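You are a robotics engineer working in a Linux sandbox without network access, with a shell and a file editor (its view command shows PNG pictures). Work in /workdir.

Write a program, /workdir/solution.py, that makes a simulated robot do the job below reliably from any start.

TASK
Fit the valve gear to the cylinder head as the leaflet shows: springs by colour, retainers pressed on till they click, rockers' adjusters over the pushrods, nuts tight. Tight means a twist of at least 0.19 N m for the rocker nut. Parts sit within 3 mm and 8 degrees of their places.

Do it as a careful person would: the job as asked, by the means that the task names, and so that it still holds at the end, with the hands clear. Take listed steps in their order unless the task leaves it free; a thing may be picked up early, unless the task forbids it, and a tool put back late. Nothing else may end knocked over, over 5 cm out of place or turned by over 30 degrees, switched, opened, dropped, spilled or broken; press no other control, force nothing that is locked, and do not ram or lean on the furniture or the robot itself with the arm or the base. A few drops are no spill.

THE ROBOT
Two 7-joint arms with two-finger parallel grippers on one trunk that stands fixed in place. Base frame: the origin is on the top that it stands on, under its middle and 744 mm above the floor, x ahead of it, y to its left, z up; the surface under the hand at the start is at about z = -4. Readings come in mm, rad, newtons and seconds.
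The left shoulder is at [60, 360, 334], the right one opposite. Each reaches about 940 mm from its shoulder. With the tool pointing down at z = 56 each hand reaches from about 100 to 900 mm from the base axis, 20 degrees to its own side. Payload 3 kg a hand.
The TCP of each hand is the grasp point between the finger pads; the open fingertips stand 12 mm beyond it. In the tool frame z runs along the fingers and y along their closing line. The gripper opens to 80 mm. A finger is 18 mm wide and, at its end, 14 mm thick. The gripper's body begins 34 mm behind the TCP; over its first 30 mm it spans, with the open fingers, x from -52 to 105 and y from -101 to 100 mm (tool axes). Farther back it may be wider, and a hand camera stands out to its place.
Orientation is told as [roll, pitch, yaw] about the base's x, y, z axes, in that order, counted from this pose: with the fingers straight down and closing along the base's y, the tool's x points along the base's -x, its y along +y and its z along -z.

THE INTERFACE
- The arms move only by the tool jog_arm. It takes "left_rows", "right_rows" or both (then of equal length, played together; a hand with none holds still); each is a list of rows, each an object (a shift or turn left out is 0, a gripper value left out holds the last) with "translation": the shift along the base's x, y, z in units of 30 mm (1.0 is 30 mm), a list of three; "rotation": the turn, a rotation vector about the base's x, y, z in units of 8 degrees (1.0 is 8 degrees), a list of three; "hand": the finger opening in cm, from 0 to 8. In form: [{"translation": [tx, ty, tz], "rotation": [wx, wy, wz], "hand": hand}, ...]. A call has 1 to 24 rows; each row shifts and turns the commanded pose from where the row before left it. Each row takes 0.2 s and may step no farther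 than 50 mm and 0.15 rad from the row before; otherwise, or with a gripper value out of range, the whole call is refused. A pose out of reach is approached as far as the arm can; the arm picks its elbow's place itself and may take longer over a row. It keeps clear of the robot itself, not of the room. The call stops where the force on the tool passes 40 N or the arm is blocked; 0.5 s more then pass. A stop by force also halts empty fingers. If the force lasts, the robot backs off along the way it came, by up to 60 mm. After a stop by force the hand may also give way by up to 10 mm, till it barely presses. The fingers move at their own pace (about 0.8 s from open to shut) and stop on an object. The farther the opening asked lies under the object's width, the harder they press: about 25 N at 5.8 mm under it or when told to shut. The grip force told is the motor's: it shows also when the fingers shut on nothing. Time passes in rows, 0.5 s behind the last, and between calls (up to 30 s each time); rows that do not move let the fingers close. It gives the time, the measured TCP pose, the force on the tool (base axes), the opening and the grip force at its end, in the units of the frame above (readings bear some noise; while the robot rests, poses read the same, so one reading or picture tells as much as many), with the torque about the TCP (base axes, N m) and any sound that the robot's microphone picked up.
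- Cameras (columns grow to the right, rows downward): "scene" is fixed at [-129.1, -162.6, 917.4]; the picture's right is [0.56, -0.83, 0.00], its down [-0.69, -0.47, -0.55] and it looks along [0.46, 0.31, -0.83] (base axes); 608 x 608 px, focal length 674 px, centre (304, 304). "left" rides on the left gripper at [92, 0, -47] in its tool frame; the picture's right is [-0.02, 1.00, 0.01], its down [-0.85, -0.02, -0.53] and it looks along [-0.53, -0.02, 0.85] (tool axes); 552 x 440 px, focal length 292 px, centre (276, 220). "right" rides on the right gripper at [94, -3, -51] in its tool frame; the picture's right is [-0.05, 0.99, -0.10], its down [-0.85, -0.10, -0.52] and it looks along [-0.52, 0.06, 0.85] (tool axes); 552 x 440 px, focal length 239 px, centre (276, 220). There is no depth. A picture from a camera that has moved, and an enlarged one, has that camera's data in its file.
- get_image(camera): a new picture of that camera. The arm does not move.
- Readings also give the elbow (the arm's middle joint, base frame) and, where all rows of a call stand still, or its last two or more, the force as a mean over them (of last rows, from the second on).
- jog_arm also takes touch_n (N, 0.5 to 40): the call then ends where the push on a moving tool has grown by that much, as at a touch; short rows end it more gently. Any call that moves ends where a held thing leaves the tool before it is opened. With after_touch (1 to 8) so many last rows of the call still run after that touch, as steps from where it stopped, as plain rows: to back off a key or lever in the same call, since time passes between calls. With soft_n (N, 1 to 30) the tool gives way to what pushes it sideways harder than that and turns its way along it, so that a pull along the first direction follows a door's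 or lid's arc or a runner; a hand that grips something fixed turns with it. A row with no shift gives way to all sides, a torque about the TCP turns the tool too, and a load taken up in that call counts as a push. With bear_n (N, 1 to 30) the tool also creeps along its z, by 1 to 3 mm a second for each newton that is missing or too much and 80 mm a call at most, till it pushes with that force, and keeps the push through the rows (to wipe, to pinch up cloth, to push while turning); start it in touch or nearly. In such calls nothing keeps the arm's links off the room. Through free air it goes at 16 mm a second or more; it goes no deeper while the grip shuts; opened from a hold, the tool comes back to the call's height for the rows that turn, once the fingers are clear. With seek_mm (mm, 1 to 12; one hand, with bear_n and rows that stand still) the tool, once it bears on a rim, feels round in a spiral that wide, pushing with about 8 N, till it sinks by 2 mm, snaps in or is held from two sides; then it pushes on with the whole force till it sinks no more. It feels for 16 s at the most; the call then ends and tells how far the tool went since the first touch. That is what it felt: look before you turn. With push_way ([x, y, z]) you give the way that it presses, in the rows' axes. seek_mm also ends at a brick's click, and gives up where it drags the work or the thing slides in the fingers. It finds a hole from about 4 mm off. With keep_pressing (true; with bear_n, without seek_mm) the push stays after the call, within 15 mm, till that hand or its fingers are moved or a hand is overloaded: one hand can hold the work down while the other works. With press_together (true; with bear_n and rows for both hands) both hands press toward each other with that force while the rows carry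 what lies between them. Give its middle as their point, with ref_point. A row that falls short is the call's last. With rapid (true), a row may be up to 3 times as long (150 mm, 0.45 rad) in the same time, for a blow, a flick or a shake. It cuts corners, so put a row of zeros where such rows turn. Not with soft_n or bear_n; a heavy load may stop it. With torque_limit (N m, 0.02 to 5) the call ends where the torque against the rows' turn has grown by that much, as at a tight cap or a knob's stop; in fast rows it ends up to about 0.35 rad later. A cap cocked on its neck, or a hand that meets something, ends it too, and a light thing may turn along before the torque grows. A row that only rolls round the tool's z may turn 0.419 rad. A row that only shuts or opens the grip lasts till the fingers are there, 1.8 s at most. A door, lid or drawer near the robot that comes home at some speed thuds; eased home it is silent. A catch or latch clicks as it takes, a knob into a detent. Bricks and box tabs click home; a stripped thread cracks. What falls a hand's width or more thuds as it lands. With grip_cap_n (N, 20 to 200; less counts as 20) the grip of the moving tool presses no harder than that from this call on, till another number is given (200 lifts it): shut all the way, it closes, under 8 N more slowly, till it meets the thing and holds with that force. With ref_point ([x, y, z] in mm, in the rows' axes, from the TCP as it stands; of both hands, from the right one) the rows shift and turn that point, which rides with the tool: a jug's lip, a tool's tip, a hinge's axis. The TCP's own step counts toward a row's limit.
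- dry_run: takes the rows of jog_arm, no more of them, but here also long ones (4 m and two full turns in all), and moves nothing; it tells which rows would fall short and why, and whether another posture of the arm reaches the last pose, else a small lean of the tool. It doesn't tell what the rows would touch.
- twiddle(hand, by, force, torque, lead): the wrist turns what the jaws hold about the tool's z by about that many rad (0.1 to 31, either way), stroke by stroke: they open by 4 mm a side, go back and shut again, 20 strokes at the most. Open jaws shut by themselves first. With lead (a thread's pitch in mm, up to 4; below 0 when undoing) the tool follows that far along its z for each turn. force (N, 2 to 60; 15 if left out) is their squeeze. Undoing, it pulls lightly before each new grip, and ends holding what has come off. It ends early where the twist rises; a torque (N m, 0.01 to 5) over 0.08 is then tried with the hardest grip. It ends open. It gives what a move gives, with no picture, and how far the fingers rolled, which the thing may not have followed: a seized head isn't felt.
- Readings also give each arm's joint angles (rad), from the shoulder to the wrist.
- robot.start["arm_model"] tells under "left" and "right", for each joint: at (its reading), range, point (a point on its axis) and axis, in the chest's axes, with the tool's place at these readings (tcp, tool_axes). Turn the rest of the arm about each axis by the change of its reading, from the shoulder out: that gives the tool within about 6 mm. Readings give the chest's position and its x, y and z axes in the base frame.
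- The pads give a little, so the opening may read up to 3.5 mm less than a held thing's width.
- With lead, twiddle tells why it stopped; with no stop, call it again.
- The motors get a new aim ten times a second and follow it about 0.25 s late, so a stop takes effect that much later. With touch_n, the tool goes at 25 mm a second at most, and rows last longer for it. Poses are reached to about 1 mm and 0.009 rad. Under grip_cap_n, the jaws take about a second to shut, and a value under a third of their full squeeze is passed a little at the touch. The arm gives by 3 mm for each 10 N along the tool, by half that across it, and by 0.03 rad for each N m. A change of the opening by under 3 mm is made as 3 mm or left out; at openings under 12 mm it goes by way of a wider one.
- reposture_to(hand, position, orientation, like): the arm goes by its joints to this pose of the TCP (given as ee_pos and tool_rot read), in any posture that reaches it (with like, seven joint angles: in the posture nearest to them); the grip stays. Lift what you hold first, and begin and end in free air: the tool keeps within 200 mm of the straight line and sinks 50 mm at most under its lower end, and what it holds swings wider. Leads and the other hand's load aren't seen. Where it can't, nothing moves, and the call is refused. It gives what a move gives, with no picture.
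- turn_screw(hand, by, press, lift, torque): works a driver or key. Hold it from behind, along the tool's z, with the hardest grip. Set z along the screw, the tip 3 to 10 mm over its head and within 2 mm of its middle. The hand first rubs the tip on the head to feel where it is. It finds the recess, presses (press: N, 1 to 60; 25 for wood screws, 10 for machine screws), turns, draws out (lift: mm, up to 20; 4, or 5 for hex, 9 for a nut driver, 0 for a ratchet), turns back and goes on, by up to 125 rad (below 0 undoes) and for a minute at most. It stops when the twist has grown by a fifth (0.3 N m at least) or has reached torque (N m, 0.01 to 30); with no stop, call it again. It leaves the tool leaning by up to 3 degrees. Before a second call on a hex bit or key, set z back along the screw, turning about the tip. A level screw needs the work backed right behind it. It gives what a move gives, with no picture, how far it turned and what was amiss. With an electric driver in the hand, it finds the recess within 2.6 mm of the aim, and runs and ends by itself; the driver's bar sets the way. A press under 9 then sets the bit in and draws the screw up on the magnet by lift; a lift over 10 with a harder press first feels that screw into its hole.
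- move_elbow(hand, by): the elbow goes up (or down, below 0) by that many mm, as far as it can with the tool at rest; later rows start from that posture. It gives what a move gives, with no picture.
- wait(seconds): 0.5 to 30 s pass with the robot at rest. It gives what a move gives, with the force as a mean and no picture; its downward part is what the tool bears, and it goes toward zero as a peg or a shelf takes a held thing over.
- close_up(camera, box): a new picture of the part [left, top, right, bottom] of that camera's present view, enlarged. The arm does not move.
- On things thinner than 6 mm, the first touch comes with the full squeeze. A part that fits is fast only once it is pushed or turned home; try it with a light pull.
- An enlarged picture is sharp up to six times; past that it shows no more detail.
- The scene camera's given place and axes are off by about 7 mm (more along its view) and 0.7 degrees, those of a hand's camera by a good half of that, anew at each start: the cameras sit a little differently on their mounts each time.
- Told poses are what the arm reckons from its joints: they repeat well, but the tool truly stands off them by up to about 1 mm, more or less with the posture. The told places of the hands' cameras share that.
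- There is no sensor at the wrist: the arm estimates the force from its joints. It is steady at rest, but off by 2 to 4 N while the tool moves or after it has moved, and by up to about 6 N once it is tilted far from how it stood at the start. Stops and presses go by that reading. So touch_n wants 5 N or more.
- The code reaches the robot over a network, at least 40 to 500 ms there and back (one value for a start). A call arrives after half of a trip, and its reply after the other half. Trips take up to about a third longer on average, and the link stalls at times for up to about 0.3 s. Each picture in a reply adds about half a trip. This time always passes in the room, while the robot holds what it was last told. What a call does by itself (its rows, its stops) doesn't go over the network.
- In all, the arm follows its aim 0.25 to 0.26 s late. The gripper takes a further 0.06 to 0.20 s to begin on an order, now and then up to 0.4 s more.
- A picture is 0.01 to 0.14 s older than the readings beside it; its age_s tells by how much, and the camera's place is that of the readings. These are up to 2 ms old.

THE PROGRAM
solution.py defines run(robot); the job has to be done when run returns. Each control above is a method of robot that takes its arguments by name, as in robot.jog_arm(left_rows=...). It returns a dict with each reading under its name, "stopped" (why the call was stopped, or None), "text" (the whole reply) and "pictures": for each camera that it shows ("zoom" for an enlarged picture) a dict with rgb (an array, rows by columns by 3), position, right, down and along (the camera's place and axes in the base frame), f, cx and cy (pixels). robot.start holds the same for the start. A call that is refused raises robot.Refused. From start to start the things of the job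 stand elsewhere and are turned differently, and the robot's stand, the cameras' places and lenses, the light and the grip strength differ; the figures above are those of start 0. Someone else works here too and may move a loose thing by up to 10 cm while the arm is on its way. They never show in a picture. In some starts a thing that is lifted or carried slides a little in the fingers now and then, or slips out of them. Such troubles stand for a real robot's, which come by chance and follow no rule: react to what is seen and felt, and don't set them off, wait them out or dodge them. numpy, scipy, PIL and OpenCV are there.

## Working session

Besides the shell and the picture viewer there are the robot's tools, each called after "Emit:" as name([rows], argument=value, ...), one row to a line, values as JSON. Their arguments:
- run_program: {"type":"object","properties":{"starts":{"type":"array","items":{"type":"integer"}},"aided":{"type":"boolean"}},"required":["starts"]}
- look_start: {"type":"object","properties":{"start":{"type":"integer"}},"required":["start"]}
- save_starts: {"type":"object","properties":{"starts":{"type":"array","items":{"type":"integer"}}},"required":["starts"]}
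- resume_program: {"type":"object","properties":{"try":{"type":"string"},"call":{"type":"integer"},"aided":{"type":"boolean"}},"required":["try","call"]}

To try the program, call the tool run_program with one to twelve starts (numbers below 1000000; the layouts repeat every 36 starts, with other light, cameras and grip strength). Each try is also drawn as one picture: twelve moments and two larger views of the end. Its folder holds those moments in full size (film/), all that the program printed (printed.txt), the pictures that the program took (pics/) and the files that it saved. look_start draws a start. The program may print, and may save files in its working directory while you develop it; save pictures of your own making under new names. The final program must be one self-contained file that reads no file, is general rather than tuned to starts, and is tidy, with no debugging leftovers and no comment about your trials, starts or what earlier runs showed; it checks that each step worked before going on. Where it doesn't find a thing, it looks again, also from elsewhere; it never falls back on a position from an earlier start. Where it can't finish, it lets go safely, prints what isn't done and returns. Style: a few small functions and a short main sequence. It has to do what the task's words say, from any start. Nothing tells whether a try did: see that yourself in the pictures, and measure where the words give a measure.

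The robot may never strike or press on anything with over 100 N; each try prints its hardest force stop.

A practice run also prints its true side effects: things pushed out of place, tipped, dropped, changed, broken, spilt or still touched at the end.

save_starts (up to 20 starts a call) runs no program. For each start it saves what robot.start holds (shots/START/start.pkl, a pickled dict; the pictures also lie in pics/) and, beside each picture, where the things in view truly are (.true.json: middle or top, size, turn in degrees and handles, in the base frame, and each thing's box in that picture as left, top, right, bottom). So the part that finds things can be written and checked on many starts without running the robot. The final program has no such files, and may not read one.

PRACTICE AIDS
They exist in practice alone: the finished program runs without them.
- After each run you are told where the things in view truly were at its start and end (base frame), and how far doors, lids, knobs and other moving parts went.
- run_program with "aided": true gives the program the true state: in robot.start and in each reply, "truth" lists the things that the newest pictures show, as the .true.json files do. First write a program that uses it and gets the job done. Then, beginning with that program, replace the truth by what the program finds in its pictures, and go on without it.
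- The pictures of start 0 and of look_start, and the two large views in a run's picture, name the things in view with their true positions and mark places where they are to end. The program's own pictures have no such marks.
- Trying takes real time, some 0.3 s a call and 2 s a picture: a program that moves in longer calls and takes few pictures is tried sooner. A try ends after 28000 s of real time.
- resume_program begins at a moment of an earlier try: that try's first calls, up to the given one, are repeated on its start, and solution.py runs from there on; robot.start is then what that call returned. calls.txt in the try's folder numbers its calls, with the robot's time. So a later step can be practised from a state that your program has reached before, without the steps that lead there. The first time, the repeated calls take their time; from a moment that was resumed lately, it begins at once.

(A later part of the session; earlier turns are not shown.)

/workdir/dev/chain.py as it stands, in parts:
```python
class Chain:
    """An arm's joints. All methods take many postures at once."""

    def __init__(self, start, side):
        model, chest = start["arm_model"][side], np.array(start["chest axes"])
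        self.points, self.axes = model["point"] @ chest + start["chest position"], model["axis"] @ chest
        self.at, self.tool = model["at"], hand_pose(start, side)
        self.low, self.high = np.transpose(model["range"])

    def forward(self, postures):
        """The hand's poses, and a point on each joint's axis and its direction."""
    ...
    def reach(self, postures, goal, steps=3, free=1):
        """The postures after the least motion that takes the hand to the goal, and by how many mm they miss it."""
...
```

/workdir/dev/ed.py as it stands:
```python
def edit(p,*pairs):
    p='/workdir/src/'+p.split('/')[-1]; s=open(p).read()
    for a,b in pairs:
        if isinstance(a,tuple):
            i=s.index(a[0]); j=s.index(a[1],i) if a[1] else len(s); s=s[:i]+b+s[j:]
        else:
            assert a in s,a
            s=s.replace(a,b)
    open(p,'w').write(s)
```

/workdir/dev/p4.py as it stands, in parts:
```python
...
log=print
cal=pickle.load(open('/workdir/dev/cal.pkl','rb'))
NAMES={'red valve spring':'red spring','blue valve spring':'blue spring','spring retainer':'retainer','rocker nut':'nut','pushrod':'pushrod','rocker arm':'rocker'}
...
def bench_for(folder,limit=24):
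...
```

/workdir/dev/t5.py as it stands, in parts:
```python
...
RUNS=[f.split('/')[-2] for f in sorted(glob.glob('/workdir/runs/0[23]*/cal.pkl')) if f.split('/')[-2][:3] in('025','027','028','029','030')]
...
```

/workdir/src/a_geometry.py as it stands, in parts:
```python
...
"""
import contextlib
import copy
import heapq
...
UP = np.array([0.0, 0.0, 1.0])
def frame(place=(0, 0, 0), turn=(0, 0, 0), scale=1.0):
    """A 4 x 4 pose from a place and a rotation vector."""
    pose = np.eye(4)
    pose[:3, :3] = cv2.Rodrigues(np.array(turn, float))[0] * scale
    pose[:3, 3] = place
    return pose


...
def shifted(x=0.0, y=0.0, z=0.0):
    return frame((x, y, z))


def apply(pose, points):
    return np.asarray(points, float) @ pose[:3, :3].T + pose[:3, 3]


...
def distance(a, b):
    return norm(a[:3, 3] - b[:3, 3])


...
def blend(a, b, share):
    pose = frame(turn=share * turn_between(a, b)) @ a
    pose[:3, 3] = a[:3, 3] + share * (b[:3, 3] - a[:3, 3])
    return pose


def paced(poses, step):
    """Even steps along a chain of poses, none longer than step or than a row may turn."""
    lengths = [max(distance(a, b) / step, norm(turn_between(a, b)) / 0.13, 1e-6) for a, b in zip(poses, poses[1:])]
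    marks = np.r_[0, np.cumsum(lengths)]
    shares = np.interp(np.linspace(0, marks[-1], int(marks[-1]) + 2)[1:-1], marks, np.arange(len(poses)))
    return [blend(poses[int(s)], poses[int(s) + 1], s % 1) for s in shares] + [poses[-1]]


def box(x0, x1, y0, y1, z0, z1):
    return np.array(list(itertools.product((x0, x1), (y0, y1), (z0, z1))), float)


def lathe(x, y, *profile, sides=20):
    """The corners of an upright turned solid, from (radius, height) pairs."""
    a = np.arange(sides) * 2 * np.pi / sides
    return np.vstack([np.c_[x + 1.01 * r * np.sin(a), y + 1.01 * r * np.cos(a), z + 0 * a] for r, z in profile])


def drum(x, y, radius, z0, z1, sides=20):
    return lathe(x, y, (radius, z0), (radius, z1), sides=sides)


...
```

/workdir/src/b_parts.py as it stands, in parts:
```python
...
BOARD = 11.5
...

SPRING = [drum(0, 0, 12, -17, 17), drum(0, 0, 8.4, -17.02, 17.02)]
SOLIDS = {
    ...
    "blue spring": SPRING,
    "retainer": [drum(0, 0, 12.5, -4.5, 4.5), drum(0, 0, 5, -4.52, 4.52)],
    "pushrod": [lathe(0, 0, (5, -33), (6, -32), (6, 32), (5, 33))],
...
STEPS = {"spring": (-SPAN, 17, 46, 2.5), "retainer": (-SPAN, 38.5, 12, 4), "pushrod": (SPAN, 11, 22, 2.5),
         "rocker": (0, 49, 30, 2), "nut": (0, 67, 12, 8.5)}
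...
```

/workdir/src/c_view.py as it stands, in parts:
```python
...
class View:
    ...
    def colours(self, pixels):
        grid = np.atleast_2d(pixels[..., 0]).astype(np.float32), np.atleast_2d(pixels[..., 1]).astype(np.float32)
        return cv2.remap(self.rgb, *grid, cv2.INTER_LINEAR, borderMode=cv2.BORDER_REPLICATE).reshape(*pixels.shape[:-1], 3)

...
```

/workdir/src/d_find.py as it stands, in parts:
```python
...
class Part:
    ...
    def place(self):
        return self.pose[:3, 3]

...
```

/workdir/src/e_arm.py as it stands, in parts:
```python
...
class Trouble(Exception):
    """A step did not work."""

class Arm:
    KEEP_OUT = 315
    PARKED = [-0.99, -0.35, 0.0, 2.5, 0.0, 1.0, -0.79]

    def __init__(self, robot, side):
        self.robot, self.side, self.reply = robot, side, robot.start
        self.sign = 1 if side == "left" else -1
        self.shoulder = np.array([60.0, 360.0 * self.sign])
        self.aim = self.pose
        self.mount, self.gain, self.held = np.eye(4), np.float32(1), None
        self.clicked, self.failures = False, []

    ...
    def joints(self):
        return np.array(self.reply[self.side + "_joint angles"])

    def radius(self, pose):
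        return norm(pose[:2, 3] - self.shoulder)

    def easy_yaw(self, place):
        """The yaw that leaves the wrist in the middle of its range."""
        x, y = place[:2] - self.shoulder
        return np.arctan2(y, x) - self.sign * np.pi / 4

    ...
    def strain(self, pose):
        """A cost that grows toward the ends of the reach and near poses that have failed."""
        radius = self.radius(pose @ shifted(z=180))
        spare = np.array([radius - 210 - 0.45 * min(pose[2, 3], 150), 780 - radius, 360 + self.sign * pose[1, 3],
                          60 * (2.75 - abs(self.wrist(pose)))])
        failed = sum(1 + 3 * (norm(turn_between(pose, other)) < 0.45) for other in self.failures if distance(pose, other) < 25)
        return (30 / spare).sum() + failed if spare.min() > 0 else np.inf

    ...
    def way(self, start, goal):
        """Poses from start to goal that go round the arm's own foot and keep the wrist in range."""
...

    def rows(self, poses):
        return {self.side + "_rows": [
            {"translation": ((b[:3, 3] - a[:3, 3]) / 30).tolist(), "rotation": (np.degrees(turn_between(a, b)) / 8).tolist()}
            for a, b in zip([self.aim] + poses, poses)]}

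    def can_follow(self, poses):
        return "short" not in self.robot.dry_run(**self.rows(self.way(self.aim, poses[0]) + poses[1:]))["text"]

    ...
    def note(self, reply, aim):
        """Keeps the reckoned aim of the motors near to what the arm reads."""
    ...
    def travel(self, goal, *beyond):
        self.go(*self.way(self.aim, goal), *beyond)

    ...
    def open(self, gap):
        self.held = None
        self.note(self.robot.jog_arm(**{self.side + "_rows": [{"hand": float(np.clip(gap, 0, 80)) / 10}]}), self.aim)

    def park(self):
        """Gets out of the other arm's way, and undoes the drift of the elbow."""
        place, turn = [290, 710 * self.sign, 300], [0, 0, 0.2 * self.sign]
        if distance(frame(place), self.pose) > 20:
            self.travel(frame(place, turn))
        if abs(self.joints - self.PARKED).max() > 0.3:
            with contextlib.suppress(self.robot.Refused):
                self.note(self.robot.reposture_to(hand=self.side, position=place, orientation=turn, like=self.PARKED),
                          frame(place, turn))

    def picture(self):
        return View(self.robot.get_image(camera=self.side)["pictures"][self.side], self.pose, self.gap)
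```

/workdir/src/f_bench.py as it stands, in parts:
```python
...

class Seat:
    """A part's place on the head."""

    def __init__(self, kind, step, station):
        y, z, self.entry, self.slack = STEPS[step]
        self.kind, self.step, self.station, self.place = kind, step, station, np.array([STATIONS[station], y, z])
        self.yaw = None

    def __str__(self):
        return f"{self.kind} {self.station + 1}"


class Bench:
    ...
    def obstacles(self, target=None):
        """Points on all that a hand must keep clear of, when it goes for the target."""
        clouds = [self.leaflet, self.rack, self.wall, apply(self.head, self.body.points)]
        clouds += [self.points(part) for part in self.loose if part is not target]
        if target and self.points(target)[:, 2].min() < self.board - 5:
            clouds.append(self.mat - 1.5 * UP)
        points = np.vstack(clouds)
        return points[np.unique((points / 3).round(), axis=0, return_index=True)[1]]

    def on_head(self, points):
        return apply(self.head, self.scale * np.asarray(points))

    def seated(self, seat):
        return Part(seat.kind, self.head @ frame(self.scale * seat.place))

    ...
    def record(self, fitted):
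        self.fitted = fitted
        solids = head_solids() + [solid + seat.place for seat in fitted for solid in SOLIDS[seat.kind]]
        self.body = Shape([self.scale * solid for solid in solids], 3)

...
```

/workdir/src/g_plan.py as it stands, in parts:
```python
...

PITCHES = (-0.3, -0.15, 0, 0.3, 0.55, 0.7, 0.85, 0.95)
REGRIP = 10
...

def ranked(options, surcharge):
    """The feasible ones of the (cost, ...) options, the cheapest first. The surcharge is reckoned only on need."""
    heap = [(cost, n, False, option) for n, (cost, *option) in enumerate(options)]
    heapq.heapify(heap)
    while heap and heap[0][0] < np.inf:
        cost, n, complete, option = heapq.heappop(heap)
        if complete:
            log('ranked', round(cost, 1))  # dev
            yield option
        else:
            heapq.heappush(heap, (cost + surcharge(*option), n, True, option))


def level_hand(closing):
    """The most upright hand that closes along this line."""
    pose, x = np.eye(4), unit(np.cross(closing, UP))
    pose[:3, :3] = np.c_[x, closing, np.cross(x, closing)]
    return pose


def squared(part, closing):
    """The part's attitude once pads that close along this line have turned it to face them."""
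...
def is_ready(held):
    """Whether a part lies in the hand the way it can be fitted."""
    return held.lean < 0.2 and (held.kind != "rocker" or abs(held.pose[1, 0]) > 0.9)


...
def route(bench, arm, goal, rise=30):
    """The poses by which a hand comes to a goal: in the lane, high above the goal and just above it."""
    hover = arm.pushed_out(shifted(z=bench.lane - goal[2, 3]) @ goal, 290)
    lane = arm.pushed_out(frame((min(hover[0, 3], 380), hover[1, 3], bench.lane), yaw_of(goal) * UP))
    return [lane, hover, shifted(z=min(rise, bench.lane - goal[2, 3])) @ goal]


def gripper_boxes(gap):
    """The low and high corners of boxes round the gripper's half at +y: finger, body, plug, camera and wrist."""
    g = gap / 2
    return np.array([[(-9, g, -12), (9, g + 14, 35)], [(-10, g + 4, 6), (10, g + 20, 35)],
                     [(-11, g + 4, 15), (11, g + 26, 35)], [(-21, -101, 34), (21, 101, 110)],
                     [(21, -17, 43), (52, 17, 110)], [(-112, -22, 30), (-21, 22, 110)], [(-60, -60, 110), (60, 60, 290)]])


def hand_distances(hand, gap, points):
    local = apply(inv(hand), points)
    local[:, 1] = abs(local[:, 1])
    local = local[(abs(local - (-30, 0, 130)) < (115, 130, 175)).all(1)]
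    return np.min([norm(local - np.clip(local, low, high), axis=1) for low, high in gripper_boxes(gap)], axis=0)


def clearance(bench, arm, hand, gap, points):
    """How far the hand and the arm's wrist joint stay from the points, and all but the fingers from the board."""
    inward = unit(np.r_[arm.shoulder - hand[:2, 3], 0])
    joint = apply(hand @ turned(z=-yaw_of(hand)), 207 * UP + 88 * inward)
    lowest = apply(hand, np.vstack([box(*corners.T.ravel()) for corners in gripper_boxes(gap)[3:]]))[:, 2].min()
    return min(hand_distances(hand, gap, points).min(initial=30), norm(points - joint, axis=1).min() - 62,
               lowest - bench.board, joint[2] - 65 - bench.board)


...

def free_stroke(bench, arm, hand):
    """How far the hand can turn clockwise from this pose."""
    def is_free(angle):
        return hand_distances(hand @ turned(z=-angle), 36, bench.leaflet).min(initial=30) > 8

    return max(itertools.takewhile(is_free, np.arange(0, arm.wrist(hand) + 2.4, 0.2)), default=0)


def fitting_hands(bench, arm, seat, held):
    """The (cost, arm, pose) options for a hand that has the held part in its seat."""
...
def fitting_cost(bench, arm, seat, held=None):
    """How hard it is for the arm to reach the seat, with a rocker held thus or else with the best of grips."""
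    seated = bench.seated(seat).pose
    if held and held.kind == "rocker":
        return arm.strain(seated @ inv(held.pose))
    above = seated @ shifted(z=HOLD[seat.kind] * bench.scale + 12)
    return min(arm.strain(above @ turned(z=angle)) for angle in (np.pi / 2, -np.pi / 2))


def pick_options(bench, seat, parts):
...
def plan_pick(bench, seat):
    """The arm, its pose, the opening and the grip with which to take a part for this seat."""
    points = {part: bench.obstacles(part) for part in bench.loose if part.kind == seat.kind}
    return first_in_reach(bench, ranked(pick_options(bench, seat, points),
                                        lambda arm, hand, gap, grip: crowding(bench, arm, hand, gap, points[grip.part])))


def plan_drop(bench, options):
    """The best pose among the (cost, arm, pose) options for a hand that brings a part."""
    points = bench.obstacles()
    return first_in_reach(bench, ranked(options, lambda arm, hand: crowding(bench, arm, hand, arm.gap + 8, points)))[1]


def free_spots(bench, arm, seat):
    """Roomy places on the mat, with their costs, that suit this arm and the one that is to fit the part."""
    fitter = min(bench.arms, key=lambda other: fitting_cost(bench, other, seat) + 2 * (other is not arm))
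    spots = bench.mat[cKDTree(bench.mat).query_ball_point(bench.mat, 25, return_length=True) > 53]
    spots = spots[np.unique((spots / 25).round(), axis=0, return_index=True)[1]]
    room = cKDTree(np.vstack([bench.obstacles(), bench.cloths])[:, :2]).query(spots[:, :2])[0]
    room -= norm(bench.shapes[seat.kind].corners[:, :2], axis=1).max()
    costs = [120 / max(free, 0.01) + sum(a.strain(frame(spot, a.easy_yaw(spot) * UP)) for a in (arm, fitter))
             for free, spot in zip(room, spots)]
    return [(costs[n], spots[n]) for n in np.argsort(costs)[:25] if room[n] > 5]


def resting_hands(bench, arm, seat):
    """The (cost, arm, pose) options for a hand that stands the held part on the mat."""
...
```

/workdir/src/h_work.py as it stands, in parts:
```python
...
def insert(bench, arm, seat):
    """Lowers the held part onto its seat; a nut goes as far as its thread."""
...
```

```bash
cd /workdir && export OMP_NUM_THREADS=1 OPENBLAS_NUM_THREADS=1 && cp -r src /tmp/src_v1 && cat > /tmp/e.py <<'E'
import sys; sys.path.insert(0,'/workdir/dev')
from ed import edit
edit('b_parts.py',
 ('"retainer": [drum(0, 0, 12.5, -4.5, 4.5), drum(0, 0, 5, -4.52, 4.52)],','"retainer": [lathe(0, 0, (11.72, -4.5), (12.25, -4), (12.25, 4), (11.72, 4.5)), drum(0, 0, 5.07, -4.52, 4.52)],'),
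 ('SPRING = [drum(0, 0, 12, -17, 17), drum(0, 0, 8.4, -17.02, 17.02)]','SPRING = [drum(0, 0, 11.75, -16.9, 16.9), drum(0, 0, 8.2, -16.92, 16.92)]'),
)
chain=open('/workdir/dev/chain.py').read().replace('All methods','The methods')+'''
    def balls(self, postures):
        """The middles of balls, 55 mm in radius, in the shoulder (3), elbow (2), forearm (2) and wrist (5)."""
        hands, points, axes = self.forward(postures)
        shoulder, elbow, wrist = points[:, 1], points[:, 3], points[:, 5]
        return np.stack([shoulder + aside * axes[:, 1] for aside in (-65, 0, 65)]
                        + [elbow + aside * axes[:, 3] for aside in (-60, 60)]
                        + [wrist + share * (elbow - wrist) - aside * axes[:, 5]
                           for share, aside in ((0.6, 0), (0.3, 55), (0, 78), (0, 0))]
                        + [(hands @ (0, 0, z, 1))[:, :3] for z in (150, 200, 250)], 1)


'''
edit('e_arm.py',
 ("class Arm:\n    KEEP_OUT = 315\n    PARKED = [-0.99, -0.35, 0.0, 2.5, 0.0, 1.0, -0.79]\n",chain+"class Arm:\n    KEEP_OUT = 320\n"),
 ("        self.aim = self.pose\n        self.mount","""        self.aim, self.chain = self.pose, Chain(robot.start, side)
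        self.parked = frame((290, 710 * self.sign, 300), 0.2 * self.sign * UP)
        self.parked_balls = self.chain.balls(self.postures(self.parked, [0]))[0]
        self.mount"""),
 ("    def rows(self, poses):",'''    def postures(self, pose, swings):
        """The arm's postures for an upright hand, with the upper arm rolled by each of the swings."""
        azimuth = self.sign * self.easy_yaw(pose[:3, 3]) + np.pi / 4
        seeds = [(-azimuth - swing, -0.3, swing, 2.5, swing / 2, 0.9, self.sign * self.wrist(pose) - np.pi / 4) for swing in swings]
        return self.chain.reach(np.array(seeds), pose, 10, np.arange(7)[:, None] != 2)[0]

    def rows(self, poses):'''),
 ('self.rows(self.way(self.aim, poses[0]) + poses[1:]))["text"]','self.rows(poses))["text"]'),
 (("    def park(self):","    def picture"),'''    def adopt(self, posture, slack=0.25):
        """Swings the elbow into a posture, bit by bit, so that the hand stays where it is."""
        start, aim = self.joints, self.aim
        if abs(posture - start).max() > slack:
            for like in np.linspace(start, posture, int(abs(posture - start).max() / 0.8) + 2)[1:]:
                self.note(self.robot.reposture_to(
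                    hand=self.side, position=aim[:3, 3].tolist(), like=like.tolist(),
                    orientation=Rotation.from_matrix(aim[:3, :3]).as_euler("xyz").tolist()), aim)

    def straighten(self, slack):
        self.adopt(self.postures(self.aim, [0])[0], slack)

    def park(self):
        """Gets out of the other arm's way."""
        if distance(self.parked, self.pose) > 20:
            self.travel(self.parked)
        self.straighten(0.3)

'''),
)
edit('a_geometry.py',("import contextlib\n",""))
edit('f_bench.py',
 ("\n\n\nclass Seat",'''
# The arms' feet and the camera's post between them.
FEET = np.vstack([lathe(60 + 15 * (z < 150), y, (65, z), sides=40) for y in (-360, 360) for z in range(0, 280, 14)]
                 + [lathe(0, 0, (42, z)) for z in range(0, 150, 14)]
                 + [lathe(-0.16 * z, -0.2 * z, (25, 130 + z), sides=8) for z in range(0, 600, 25)])


class Seat'''),
 ("clouds = [self.leaflet, self.rack, self.wall,","clouds = [FEET, self.leaflet, self.rack, self.wall,"),
 ('"""Points on all that a hand must keep clear of, when it goes for the target."""','"""A tree of points on all that an arm must keep clear of, when it goes for the target."""'),
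 ("        return points[np.unique((points / 3).round(), axis=0, return_index=True)[1]]","        return cKDTree(points[np.unique((points / 3).round(), axis=0, return_index=True)[1]])"),
)
edit('g_plan.py',
 ("PITCHES = (-0.3, -0.15, 0, 0.3, 0.55, 0.7, 0.85, 0.95)","PITCHES = (-0.3, -0.15, 0, 0.15, 0.3, 0.45, 0.6, 0.7, 0.8, 0.87, 0.95)"),
 ("@ goal, 290)","@ goal, 305)"),
 ("[(-112, -22, 30), (-21, 22, 110)], [(-60, -60, 110), (60, 60, 290)]","[(-108, -22, 33), (-21, 22, 110)], [(-55, -55, 110), (55, 55, 290)]"),
 (("def clearance(","def free_stroke"),'''def clearance(bench, hand, gap, points):
    """How far the hand stays from the points, and all of it but the fingers from the table."""
    lowest = apply(hand, np.vstack([box(*corners.T.ravel()) for corners in gripper_boxes(gap)[3:]]))[:, 2].min()
    return min(hand_distances(hand, gap, points).min(initial=30), lowest - bench.floor_under(hand))


def best_posture(bench, arm, goal, obstacles):
    """The cost of the arm's way from the lane to the goal, and the posture in which it best sets out."""
    path, swings = route(bench, arm, goal) + [goal], np.array([0, 0.7, -0.7, 1.4, -1.4])
    steps, misses = [arm.postures(path[0], swings)], []
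    for pose in paced(path, 40):
        postures, miss = arm.chain.reach(steps[-1], pose)
        steps, misses = steps + [postures], misses + [miss]
    postures, other = np.vstack(steps), next(other for other in bench.arms if other is not arm)
    balls = arm.chain.balls(postures)
    spare = np.min([300 * np.minimum(postures - arm.chain.low, arm.chain.high - postures).min(1),
                    norm(balls[:, :3, None] - balls[:, None, 7:], axis=3).min((1, 2)) - 127,
                    norm(balls[:, 3:, None] - other.parked_balls, axis=3).min((1, 2)) - 172,
                    obstacles.query(balls[:, 3:9], distance_upper_bound=120)[0].min(1) - 58,
                    balls[..., 2].min(1) - bench.board - 60], 0).reshape(-1, len(swings)).min(0)
    costs = np.where((spare > 3) & (np.max(misses, 0) < 1), 25 / abs(spare) + 1.5 * abs(swings), np.inf)
    return costs.min(), steps[0][costs.argmin()]


def crowding(bench, arm, goal, gap, obstacles):
    """A cost that grows as the arm, on its way to the goal, comes near other things or the ends of its joints."""
    room = clearance(bench, goal, gap, obstacles.data)
    if room > 1:
        lane, hover, near = route(bench, arm, goal)
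        passed = [blend(near, hover, share) for share in (0.2, 0.45, 0.7, 1)] + [blend(hover, lane, 0.5), lane]
        room = min(room, *(clearance(bench, pose, gap, obstacles.data) for pose in passed))
    if room <= 1:
        return np.inf
    return 15 / room + np.sqrt((hand_distances(goal, gap, bench.cloths) < 3).sum()) + best_posture(bench, arm, goal, obstacles)[0]


'''),
 (("def ranked(","def level_hand"),'''def cheapest(options, surcharge):
    """The best of the (cost, ...) options. The surcharge is reckoned only where it matters."""
    heap = [(cost, n, False, option) for n, (cost, *option) in enumerate(options)]
    heapq.heapify(heap)
    while heap and heap[0][0] < np.inf:
        cost, n, complete, option = heapq.heappop(heap)
        if complete:
            log('ranked', round(cost, 1))  # dev
            return option
        heapq.heappush(heap, (cost + surcharge(*option), n, True, option))
    raise Trouble("no free way was found")


'''),
 (("    points = {part: bench.obstacles(part)","def plan_drop"),'''    obstacles = {part: bench.obstacles(part) for part in bench.loose if part.kind == seat.kind}
    return cheapest(pick_options(bench, seat, obstacles),
                    lambda arm, hand, gap, grip: crowding(bench, arm, hand, gap, obstacles[grip.part]))


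'''),
 (("    points = bench.obstacles()\n","def free_spots"),'''    obstacles = bench.obstacles()
    return cheapest(options, lambda arm, hand: crowding(bench, arm, hand, arm.gap + 8, obstacles))[1]


'''),
 ("np.vstack([bench.obstacles(), bench.cloths])","np.vstack([bench.obstacles().data, bench.cloths])"),
 ("    seated = bench.seated(seat).pose\n    if held","    seated = bench.seated(seat).pose\n    if arm.radius(seated) < 308:\n        return np.inf\n    if held"),
)
edit('f_bench.py',("    def on_head(self","""    def floor_under(self, hand):
        return self.board - BOARD * (hand[2, 3] < self.board + 11)

    def on_head(self"""))
E
python3 /tmp/e.py; cat > dev/g1.py <<'E'
from t5 import *
import p4, multiprocessing as mp
def sim(b,out):
    rests=swaps=sw=0
    for step,st in itertools.product(STEPS,range(4)):
        seat=Seat(b.colours[st] if step=='spring' else step,step,st)
        for it in range(5):
            t0=time.time(); C=[]; p4.log=lambda *a:C.append(a[1])
            try:
                arm,goal,gap,grip=plan_pick(b,seat); swaps+=arm is not b.active; b.active=arm; p=grip.part; q=best_posture(b,arm,goal,b.obstacles(p))[1]; sw+=abs(q[2])>.1
                b.loose.remove(p); arm.held=grip.held; arm.reply=dict(arm.reply,**{arm.side+'_finger_gap':grip.width-1})
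                s=f'{seat} {arm.side[0]} {p.place.round()} lean {p.lean:.2f} tilt {np.arccos(min(1,goal[2,2])):.2f} q3 {q[2]:.1f} gap {gap:.0f} held {grip.held.place.round(1)} {grip.held.lean:.2f}'
                hand=REGRIP+min(fitting_cost(b,o,seat) for o in b.arms)
                if is_ready(arm.held) and fitting_cost(b,arm,seat,arm.held)<hand:
                    g=plan_drop(b,fitting_hands(b,arm,seat,arm.held)); b.record(b.fitted+[seat])
                    if C[0]>25 or C[1]>14 or V: out.append(f'{s} FIT {np.array(C)} t{time.time()-t0:.1f}')
                    break
                g=plan_drop(b,resting_hands(b,arm,seat)); q=Part(p.kind,g@arm.held.pose); up=frame(q.place)@squared(q,UP); up=shifted(z=b.board-apply(up,b.shapes[p.kind].corners)[:,2].min())@up
                b.loose.append(Part(p.kind,up,.7)); rests+=1
                if V or it>1 or C[0]>45 or time.time()-t0>12: out.append(f'{s} REST {q.place.round()} {q.lean:.2f} {np.array(C)} t{time.time()-t0:.1f}')
            except Trouble as e:
                out.append(f'{seat} TROUBLE {np.array(C)} {[np.r_[p.place.round(),p.lean] for p in b.loose if p.kind==seat.kind]} t{time.time()-t0:.1f}'); b.record(b.fitted+[seat]); break
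    return f'rests {rests} swaps {swaps} swung {sw}'
def stocked(f):
    b,_,T=bench_for(f,0); d=pickle.load(open(f"runs/{f}/stock.pkl","rb")); vars(b).update(d); b.loose=[Part(*p) for p in d['loose']]; b.active=b.arms[0]; return b
def one(f):
    out=[]; t0=time.time(); s=sim(stocked(f),out); return '\n   '.join([f'{f} L{int(f[9:])%36} {s} t{time.time()-t0:.0f}']+out)
V='-v' in sys.argv
if __name__=='__main__':
    A=[a for a in sys.argv[1:] if a!='-v']; R={int(f[9:])%36:f for f in RUNS if (not A or str(int(f[9:])%36) in A)}
    with mp.Pool(2) as P:
        for s in P.imap(one,[R[k] for k in sorted(R)]): print(s,flush=True)
E
timeout 550 python3 dev/g1.py -v 0 13 | sed 's/  */ /g'
```

```text
025_start36 L0 rests 10 swaps 19 swung 1 t57
 red spring 1 l [368. 470. 23.] lean 0.00 tilt 0.00 q3 0.0 gap 34 held [ 0. 0. -17.6] 0.00 REST [342. -32. 23.] 0.00 [15. 4.1] t2.0
 red spring 1 TROUBLE [3.9] [array([344., 436., 23., 0.])] t0.5
 blue spring 2 l [346. 577. 23.] lean 0.00 tilt 0.00 q3 0.0 gap 34 held [ 0. 0. -17.6] 0.00 REST [342. -32. 23.] 0.00 [14.1 4.1] t2.0
 blue spring 2 r [342. -32. 23.] lean 0.00 tilt 0.00 q3 0.0 gap 34 held [ 0. 0. -17.6] 0.00 FIT [3.7 5. ] t0.5
 blue spring 3 l [357. 404. 23.] lean 0.00 tilt 0.30 q3 0.7 gap 34 held [ -3.4 0. -17.1] 0.30 REST [366. -62. 23.] 0.00 [23.9 4.3] t1.7
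 blue spring 3 r [366. -62. 23.] lean 0.00 tilt 0.00 q3 0.0 gap 34 held [ 0. 0. -17.6] 0.00 FIT [3.7 4. ] t0.4
 red spring 4 l [344. 436. 23.] lean 0.00 tilt 0.15 q3 0.0 gap 34 held [ 1.7 0. -17.5] 0.15 FIT [9.6 9. ] t0.9
 retainer 1 l [346. 631. 1.] lean 0.00 tilt 0.00 q3 0.0 gap 35 held [ 0. 0. -9.7] 0.00 REST [342. -32. 11.] 0.00 [13. 4.2] t3.0
 retainer 1 TROUBLE [4.] [array([316., 400., 11., 0.]), array([263., 410., 12., 0.]), array([289., 494., 11., 0.])] t0.6
 retainer 2 l [289. 494. 11.] lean 0.00 tilt 0.30 q3 0.0 gap 35 held [ 1.7 0. -11.6] 0.30 REST [342. -32. 11.] 0.00 [15.1 4.1] t5.6
 retainer 2 r [342. -32. 11.] lean 0.00 tilt 0.00 q3 0.0 gap 35 held [ 0. 0. -9.7] 0.00 FIT [3.8 6. ] t0.7
 retainer 3 l [316. 400. 11.] lean 0.00 tilt 0.45 q3 0.0 gap 35 held [ 3. -0. -12.1] 0.45 REST [342. -32. 11.] 0.00 [15.8 4.2] t4.6
 retainer 3 r [342. -32. 11.] lean 0.00 tilt 0.00 q3 0.0 gap 35 held [ 0. 0. -9.7] 0.00 FIT [3.7 4.9] t0.6
 retainer 4 l [263. 410. 12.] lean 0.00 tilt 0.60 q3 0.0 gap 35 held [ 4.2 0. -12.2] 0.60 REST [342. -8. 11.] 0.00 [15.7 4.5] t6.5
 retainer 4 r [342. -8. 11.] lean 0.00 tilt 0.00 q3 0.0 gap 35 held [ 0. 0. -9.7] 0.00 FIT [3.7 4.5] t1.0
 pushrod 1 l [407. 513. 43.] lean 0.00 tilt 0.00 q3 0.0 gap 23 held [ 0. 0. -28.8] 0.00 REST [342. -32. 38.] 0.00 [14.3 3.9] t5.6
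 pushrod 1 r [342. -32. 38.] lean 0.00 tilt 0.00 q3 0.0 gap 23 held [ 0. 0. -28.8] 0.00 FIT [4. 3.1] t0.7
 pushrod 2 l [414. 466. 43.] lean 0.00 tilt 0.00 q3 0.0 gap 23 held [ 0. 0. -28.8] 0.00 REST [342. -32. 38.] 0.00 [14.5 3.9] t7.2
 pushrod 2 r [342. -32. 38.] lean 0.00 tilt 0.00 q3 0.0 gap 23 held [ 0. 0. -28.8] 0.00 FIT [3.8 2.9] t0.6
 pushrod 3 l [422. 420. 42.] lean 0.00 tilt 0.00 q3 0.0 gap 23 held [ 0. 0. -28.8] 0.00 FIT [4.6 3.7] t1.2
 pushrod 4 l [429. 374. 43.] lean 0.00 tilt 0.00 q3 0.0 gap 23 held [ 0. 0. -28.8] 0.00 FIT [3.5 3. ] t0.7
 rocker 1 r [ 414. -168. 16.] lean 0.11 tilt 0.07 q3 0.0 gap 32 held [ 0. 0. -9.2] 0.00 FIT [4.3 8.4] t1.0
 rocker 2 r [199. 44. 17.] lean 0.05 tilt 0.05 q3 0.0 gap 31 held [-0. 0. -9.2] 0.00 FIT [3.7 8.5] t0.9
 rocker 3 r [ 288. -111. 17.] lean 0.03 tilt 0.02 q3 0.0 gap 31 held [ 0. -0. -9.2] 0.00 FIT [3.7 7.7] t0.6
 rocker 4 r [433. 15. 18.] lean 0.11 tilt 0.61 q3 0.0 gap 34 held [ -7.5 1.3 -16.3] 0.54 REST [ 389. -110. 16.] 0.00 [19.7 3.4] t3.7
 rocker 4 r [ 389. -110. 16.] lean 0.00 tilt 0.00 q3 0.0 gap 31 held [ 0. 0. -9.2] 0.00 FIT [2.9 7.7] t0.4
 nut 1 r [263. 3. 18.] lean 0.00 tilt 0.00 q3 0.0 gap 35 held [ 0. 0. -11.5] 0.00 FIT [3.3 6.9] t1.3
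 nut 2 r [255. 48. 16.] lean 0.00 tilt 0.00 q3 0.0 gap 35 held [ -0. 0. -11.5] 0.00 FIT [3.3 6.4] t0.9
 nut 3 r [203. -16. 18.] lean 0.00 tilt 0.00 q3 0.0 gap 35 held [ 0. -0. -11.5] 0.00 FIT [4. 6.1] t0.8
 nut 4 TROUBLE [] [] t0.0
028_start49 L13 rests 10 swaps 16 swung 0 t69
 red spring 1 l [247. 435. 21.] lean 0.00 tilt 0.60 q3 0.0 gap 36 held [ 6.8 0. -15.9] 0.60 REST [366. -32. 22.] 0.00 [16.6 4.2] t3.7
 red spring 1 TROUBLE [3.7] [array([275., 487., 21., 0.])] t0.4
 blue spring 2 r [363. 249. 22.] lean 0.00 tilt 0.00 q3 0.0 gap 36 held [ 0. 0. -18.] 0.00 FIT [3.3 4.3] t0.5
 blue spring 3 TROUBLE [] [array([293., 392., 22., 0.])] t0.4
 red spring 4 l [275. 487. 21.] lean 0.00 tilt 0.60 q3 0.0 gap 36 held [ 6.8 0. -15.9] 0.60 REST [366. -32. 22.] 0.00 [18.1 4.3] t3.8
 red spring 4 l [366. -32. 22.] lean 0.00 tilt 0.00 q3 0.0 gap 36 held [ 0. -0. -18.] 0.00 FIT [2.8 3.8] t0.5
 retainer 1 l [162. 473. 9.] lean 0.00 tilt 0.70 q3 0.0 gap 37 held [ 4.9 0. -11.8] 0.70 REST [366. -32. 9.] 0.00 [15.7 4.9] t4.8
 retainer 1 TROUBLE [3.9] [array([188., 419., 9., 0.]), array([219., 302., 8., 0.]), array([220., 387., 10., 0.])] t0.7
 retainer 2 l [188. 419. 9.] lean 0.00 tilt 0.87 q3 0.0 gap 37 held [ 6. 0. -11.1] 0.87 REST [366. -32. 11.] 0.17 [19.5 5.7] t6.2
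 retainer 2 r [366. -32. 9.] lean 0.00 tilt 0.00 q3 0.0 gap 37 held [ 0. -0. -9.5] 0.00 FIT [3.8 5.4] t0.7
 retainer 3 l [220. 387. 10.] lean 0.00 tilt 0.70 q3 0.0 gap 37 held [ 4.9 0. -11.8] 0.70 REST [366. -32. 9.] 0.00 [20.5 4.9] t3.5
 retainer 3 r [366. -32. 9.] lean 0.00 tilt 0.00 q3 0.0 gap 37 held [ 0. -0. -9.5] 0.00 FIT [3.8 4.4] t0.7
 retainer 4 l [219. 302. 8.] lean 0.00 tilt 0.80 q3 0.0 gap 37 held [ 5.6 0. -11.4] 0.80 REST [366. -32. 10.] 0.10 [32.3 5.3] t5.3
 retainer 4 l [366. -32. 9.] lean 0.00 tilt 0.00 q3 0.0 gap 37 held [ 0. 0. -9.5] 0.00 FIT [3.4 5. ] t0.8
 pushrod 1 r [380. 332. 43.] lean 0.00 tilt 0.00 q3 0.0 gap 24 held [ 0. 0. -30.1] 0.00 FIT [7.2 5.2] t0.8
 pushrod 2 l [365. 380. 43.] lean 0.00 tilt 0.15 q3 0.0 gap 24 held [ 3.6 0. -29.9] 0.15 REST [366. -32. 38.] 0.00 [15.6 3.9] t8.3
 pushrod 2 r [366. -32. 38.] lean 0.00 tilt 0.00 q3 0.0 gap 24 held [ 0. 0. -30.1] 0.00 FIT [3.7 3. ] t0.7
 pushrod 3 l [349. 428. 43.] lean 0.00 tilt 0.15 q3 0.0 gap 24 held [ 3.6 0. -29.9] 0.15 FIT [10. 5.1] t2.8
 pushrod 4 l [333. 476. 43.] lean 0.00 tilt 0.15 q3 0.0 gap 24 held [ 3.6 0. -29.9] 0.15 FIT [8.6 4.6] t1.4
 rocker 1 TROUBLE [4.2] [array([ 349. , -213. , 14. , 0.04]), array([465. , -90. , 5. , 0.16]), array([ 166. , -269. , 2. , 3.04])] t1.1
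 rocker 2 r [ 349. -213. 14.] lean 0.04 tilt 0.02 q3 0.0 gap 33 held [ 0. 0. -9.] 0.00 FIT [5.6 8. ] t1.0
 rocker 3 r [465. -90. 5.] lean 0.16 tilt 0.45 q3 0.0 gap 32 held [ 1.7 0. -8.4] 0.61 REST [ 414. -134. 14.] 0.00 [14.3 3.7] t2.7
 rocker 3 r [ 414. -134. 14.] lean 0.00 tilt 0.00 q3 0.0 gap 32 held [ 0. 0. -9.] 0.00 FIT [2.9 7.5] t0.8
 rocker 4 r [ 166. -269. 2.] lean 3.04 tilt 0.71 q3 0.0 gap 36 held [ 2.8 0. -17.1] 2.44 REST [ 414. -134. 18.] 2.14 [53.9 34.3] t5.5
 rocker 4 l [ 414. -134. 15.] lean 1.57 tilt 0.00 q3 0.0 gap 36 held [ 0. 0. -17.8] 1.57 REST [ 414. -134. 18.] 0.62 [21.5 9.3] t2.8
 rocker 4 l [ 414. -134. 14.] lean 0.00 tilt 0.00 q3 0.0 gap 32 held [ 0. 0. -9.] 0.00 FIT [2.8 7.5] t0.4
 nut 1 TROUBLE [4.3] [array([227., -20., 14., 0.]), array([ 222., -187., 14., 0.]), array([228., -69., 14., 0.])] t1.6
 nut 2 r [227. -20. 14.] lean 0.00 tilt 0.00 q3 0.0 gap 37 held [ -0. 0. -11.5] 0.00 FIT [3.4 6.2] t1.2
 nut 3 r [228. -69. 14.] lean 0.00 tilt 0.00 q3 0.0 gap 37 held [ 0. 0. -11.5] 0.00 FIT [3.5 5.8] t1.0
 nut 4 l [ 222. -187. 14.] lean 0.00 tilt 0.15 q3 0.0 gap 37 held [ -0.8 0. -11.4] 0.15 FIT [13.8 6.2] t4.1
```

```bash
cd /workdir && export OMP_NUM_THREADS=1 OPENBLAS_NUM_THREADS=1 && cat > /tmp/e.py <<'E'
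import sys; sys.path.insert(0,'/workdir/dev')
from ed import edit
edit('e_arm.py',
 ("        self.parked_balls = self.chain.balls(self.postures(self.parked, [0]))[0]\n","        self.at_rest = self.postures(self.parked, [-0.9])\n"),
 (("    def straighten","    def picture"),'''    def park(self):
        """Gets out of the other arm's way, with the bulge of the shoulder turned aside."""
        if distance(self.parked, self.pose) > 20:
            self.travel(self.parked)
        self.adopt(self.at_rest[0])

'''),
 ("radius - 210 - 0.45 * min(pose[2, 3], 150), 780 - radius","radius - 205 - 0.45 * min(pose[2, 3], 150), 790 - radius"),
)
edit('g_plan.py',("other.parked_balls, axis=3).min((1, 2)) - 172","other.chain.balls(other.at_rest)[0], axis=3).min((1, 2)) - 148"))
E
python3 /tmp/e.py; (python3 dev/g1.py > /tmp/g1.txt 2>&1 &); sleep 5; python3 - <<'E'
import sys; sys.path.insert(0,'dev')
from g1 import *
b=stocked('028_start49')
for a in b.arms:
  for P in (frame((380,a.sign*360,200)),frame((330,a.sign*0,200),-a.sign*UP*2),frame((330,-a.sign*250,200),-a.sign*UP*2)):
    Q=a.postures(P,[0,.7,1.4,-.7,-1.4]); print(Q[[0,2]].ravel(), a.chain.reach(Q,P,1)[1].max().round(2), *[(a.chain.forward((Q[i]+Q[j])[None]/2)[0][0,:3,3]-P[:3,3]).round() for i,j in((0,1),(1,2),(0,2))])
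print(a.at_rest, a.chain.balls(a.at_rest)[0,3:5])
E
```

```text
[ 0.   -0.49  0.    2.94  0.    0.69  0.   -1.36 -2.3   1.4   2.8   1.65  2.31 -1.02] 38.16 [ 2. -0. 10.] [-20. -37.  61.] [-52. -62. 133.]
[ 0.93 -0.08  0.    2.54 -0.    0.67 -1.07 -0.45 -0.39  1.4   2.52  0.56  0.78 -1.48] 0.0 [ 0. -1.  3.] [ 1. -5. 22.] [ -0. -11.  47.]
[ 1.15  0.5   0.    1.72 -0.    0.92 -0.85  0.18  1.17  1.4   1.64 -1.17  1.39 -0.26] 0.0 [ -6.   4. -21.] [-33.   4. -37.] [ -74.   29. -116.]
[-0.   -0.49  0.    2.94 -0.    0.69  0.   -1.36 -2.3   1.4   2.8   1.65  2.31 -1.02] 37.89 [ 2.  0. 10.] [-20.  37.  61.] [-52.  62. 133.]
[ 0.93 -0.08  0.    2.55 -0.    0.67 -1.07 -0.45 -0.39  1.4   2.52  0.56  0.78 -1.48] 0.0 [0. 1. 3.] [ 1.  5. 22.] [-0. 12. 47.]
[ 1.15  0.49  0.    1.72 -0.    0.92 -0.85  0.18  1.17  1.4   1.64 -1.17  1.39 -0.26] 0.0 [ -6.  -4. -21.] [-33.  -4. -37.] [ -74.  -29. -116.]
[[-0.04 -0.57 -0.9   2.51 -0.5   1.07 -0.39]] [[-109.98 -455.9   602.69]
 [ -28.17 -384.15  653.28]]
```

```bash
cd /workdir; cat /tmp/g1.txt | cut -c1-260; wc -l src/*; pgrep -af python
```

```text
  129 src/a_geometry.py
   68 src/b_parts.py
  120 src/c_view.py
  196 src/d_find.py
  194 src/e_arm.py
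  225 src/f_bench.py
  241 src/g_plan.py
  334 src/h_work.py
 1507 total
```

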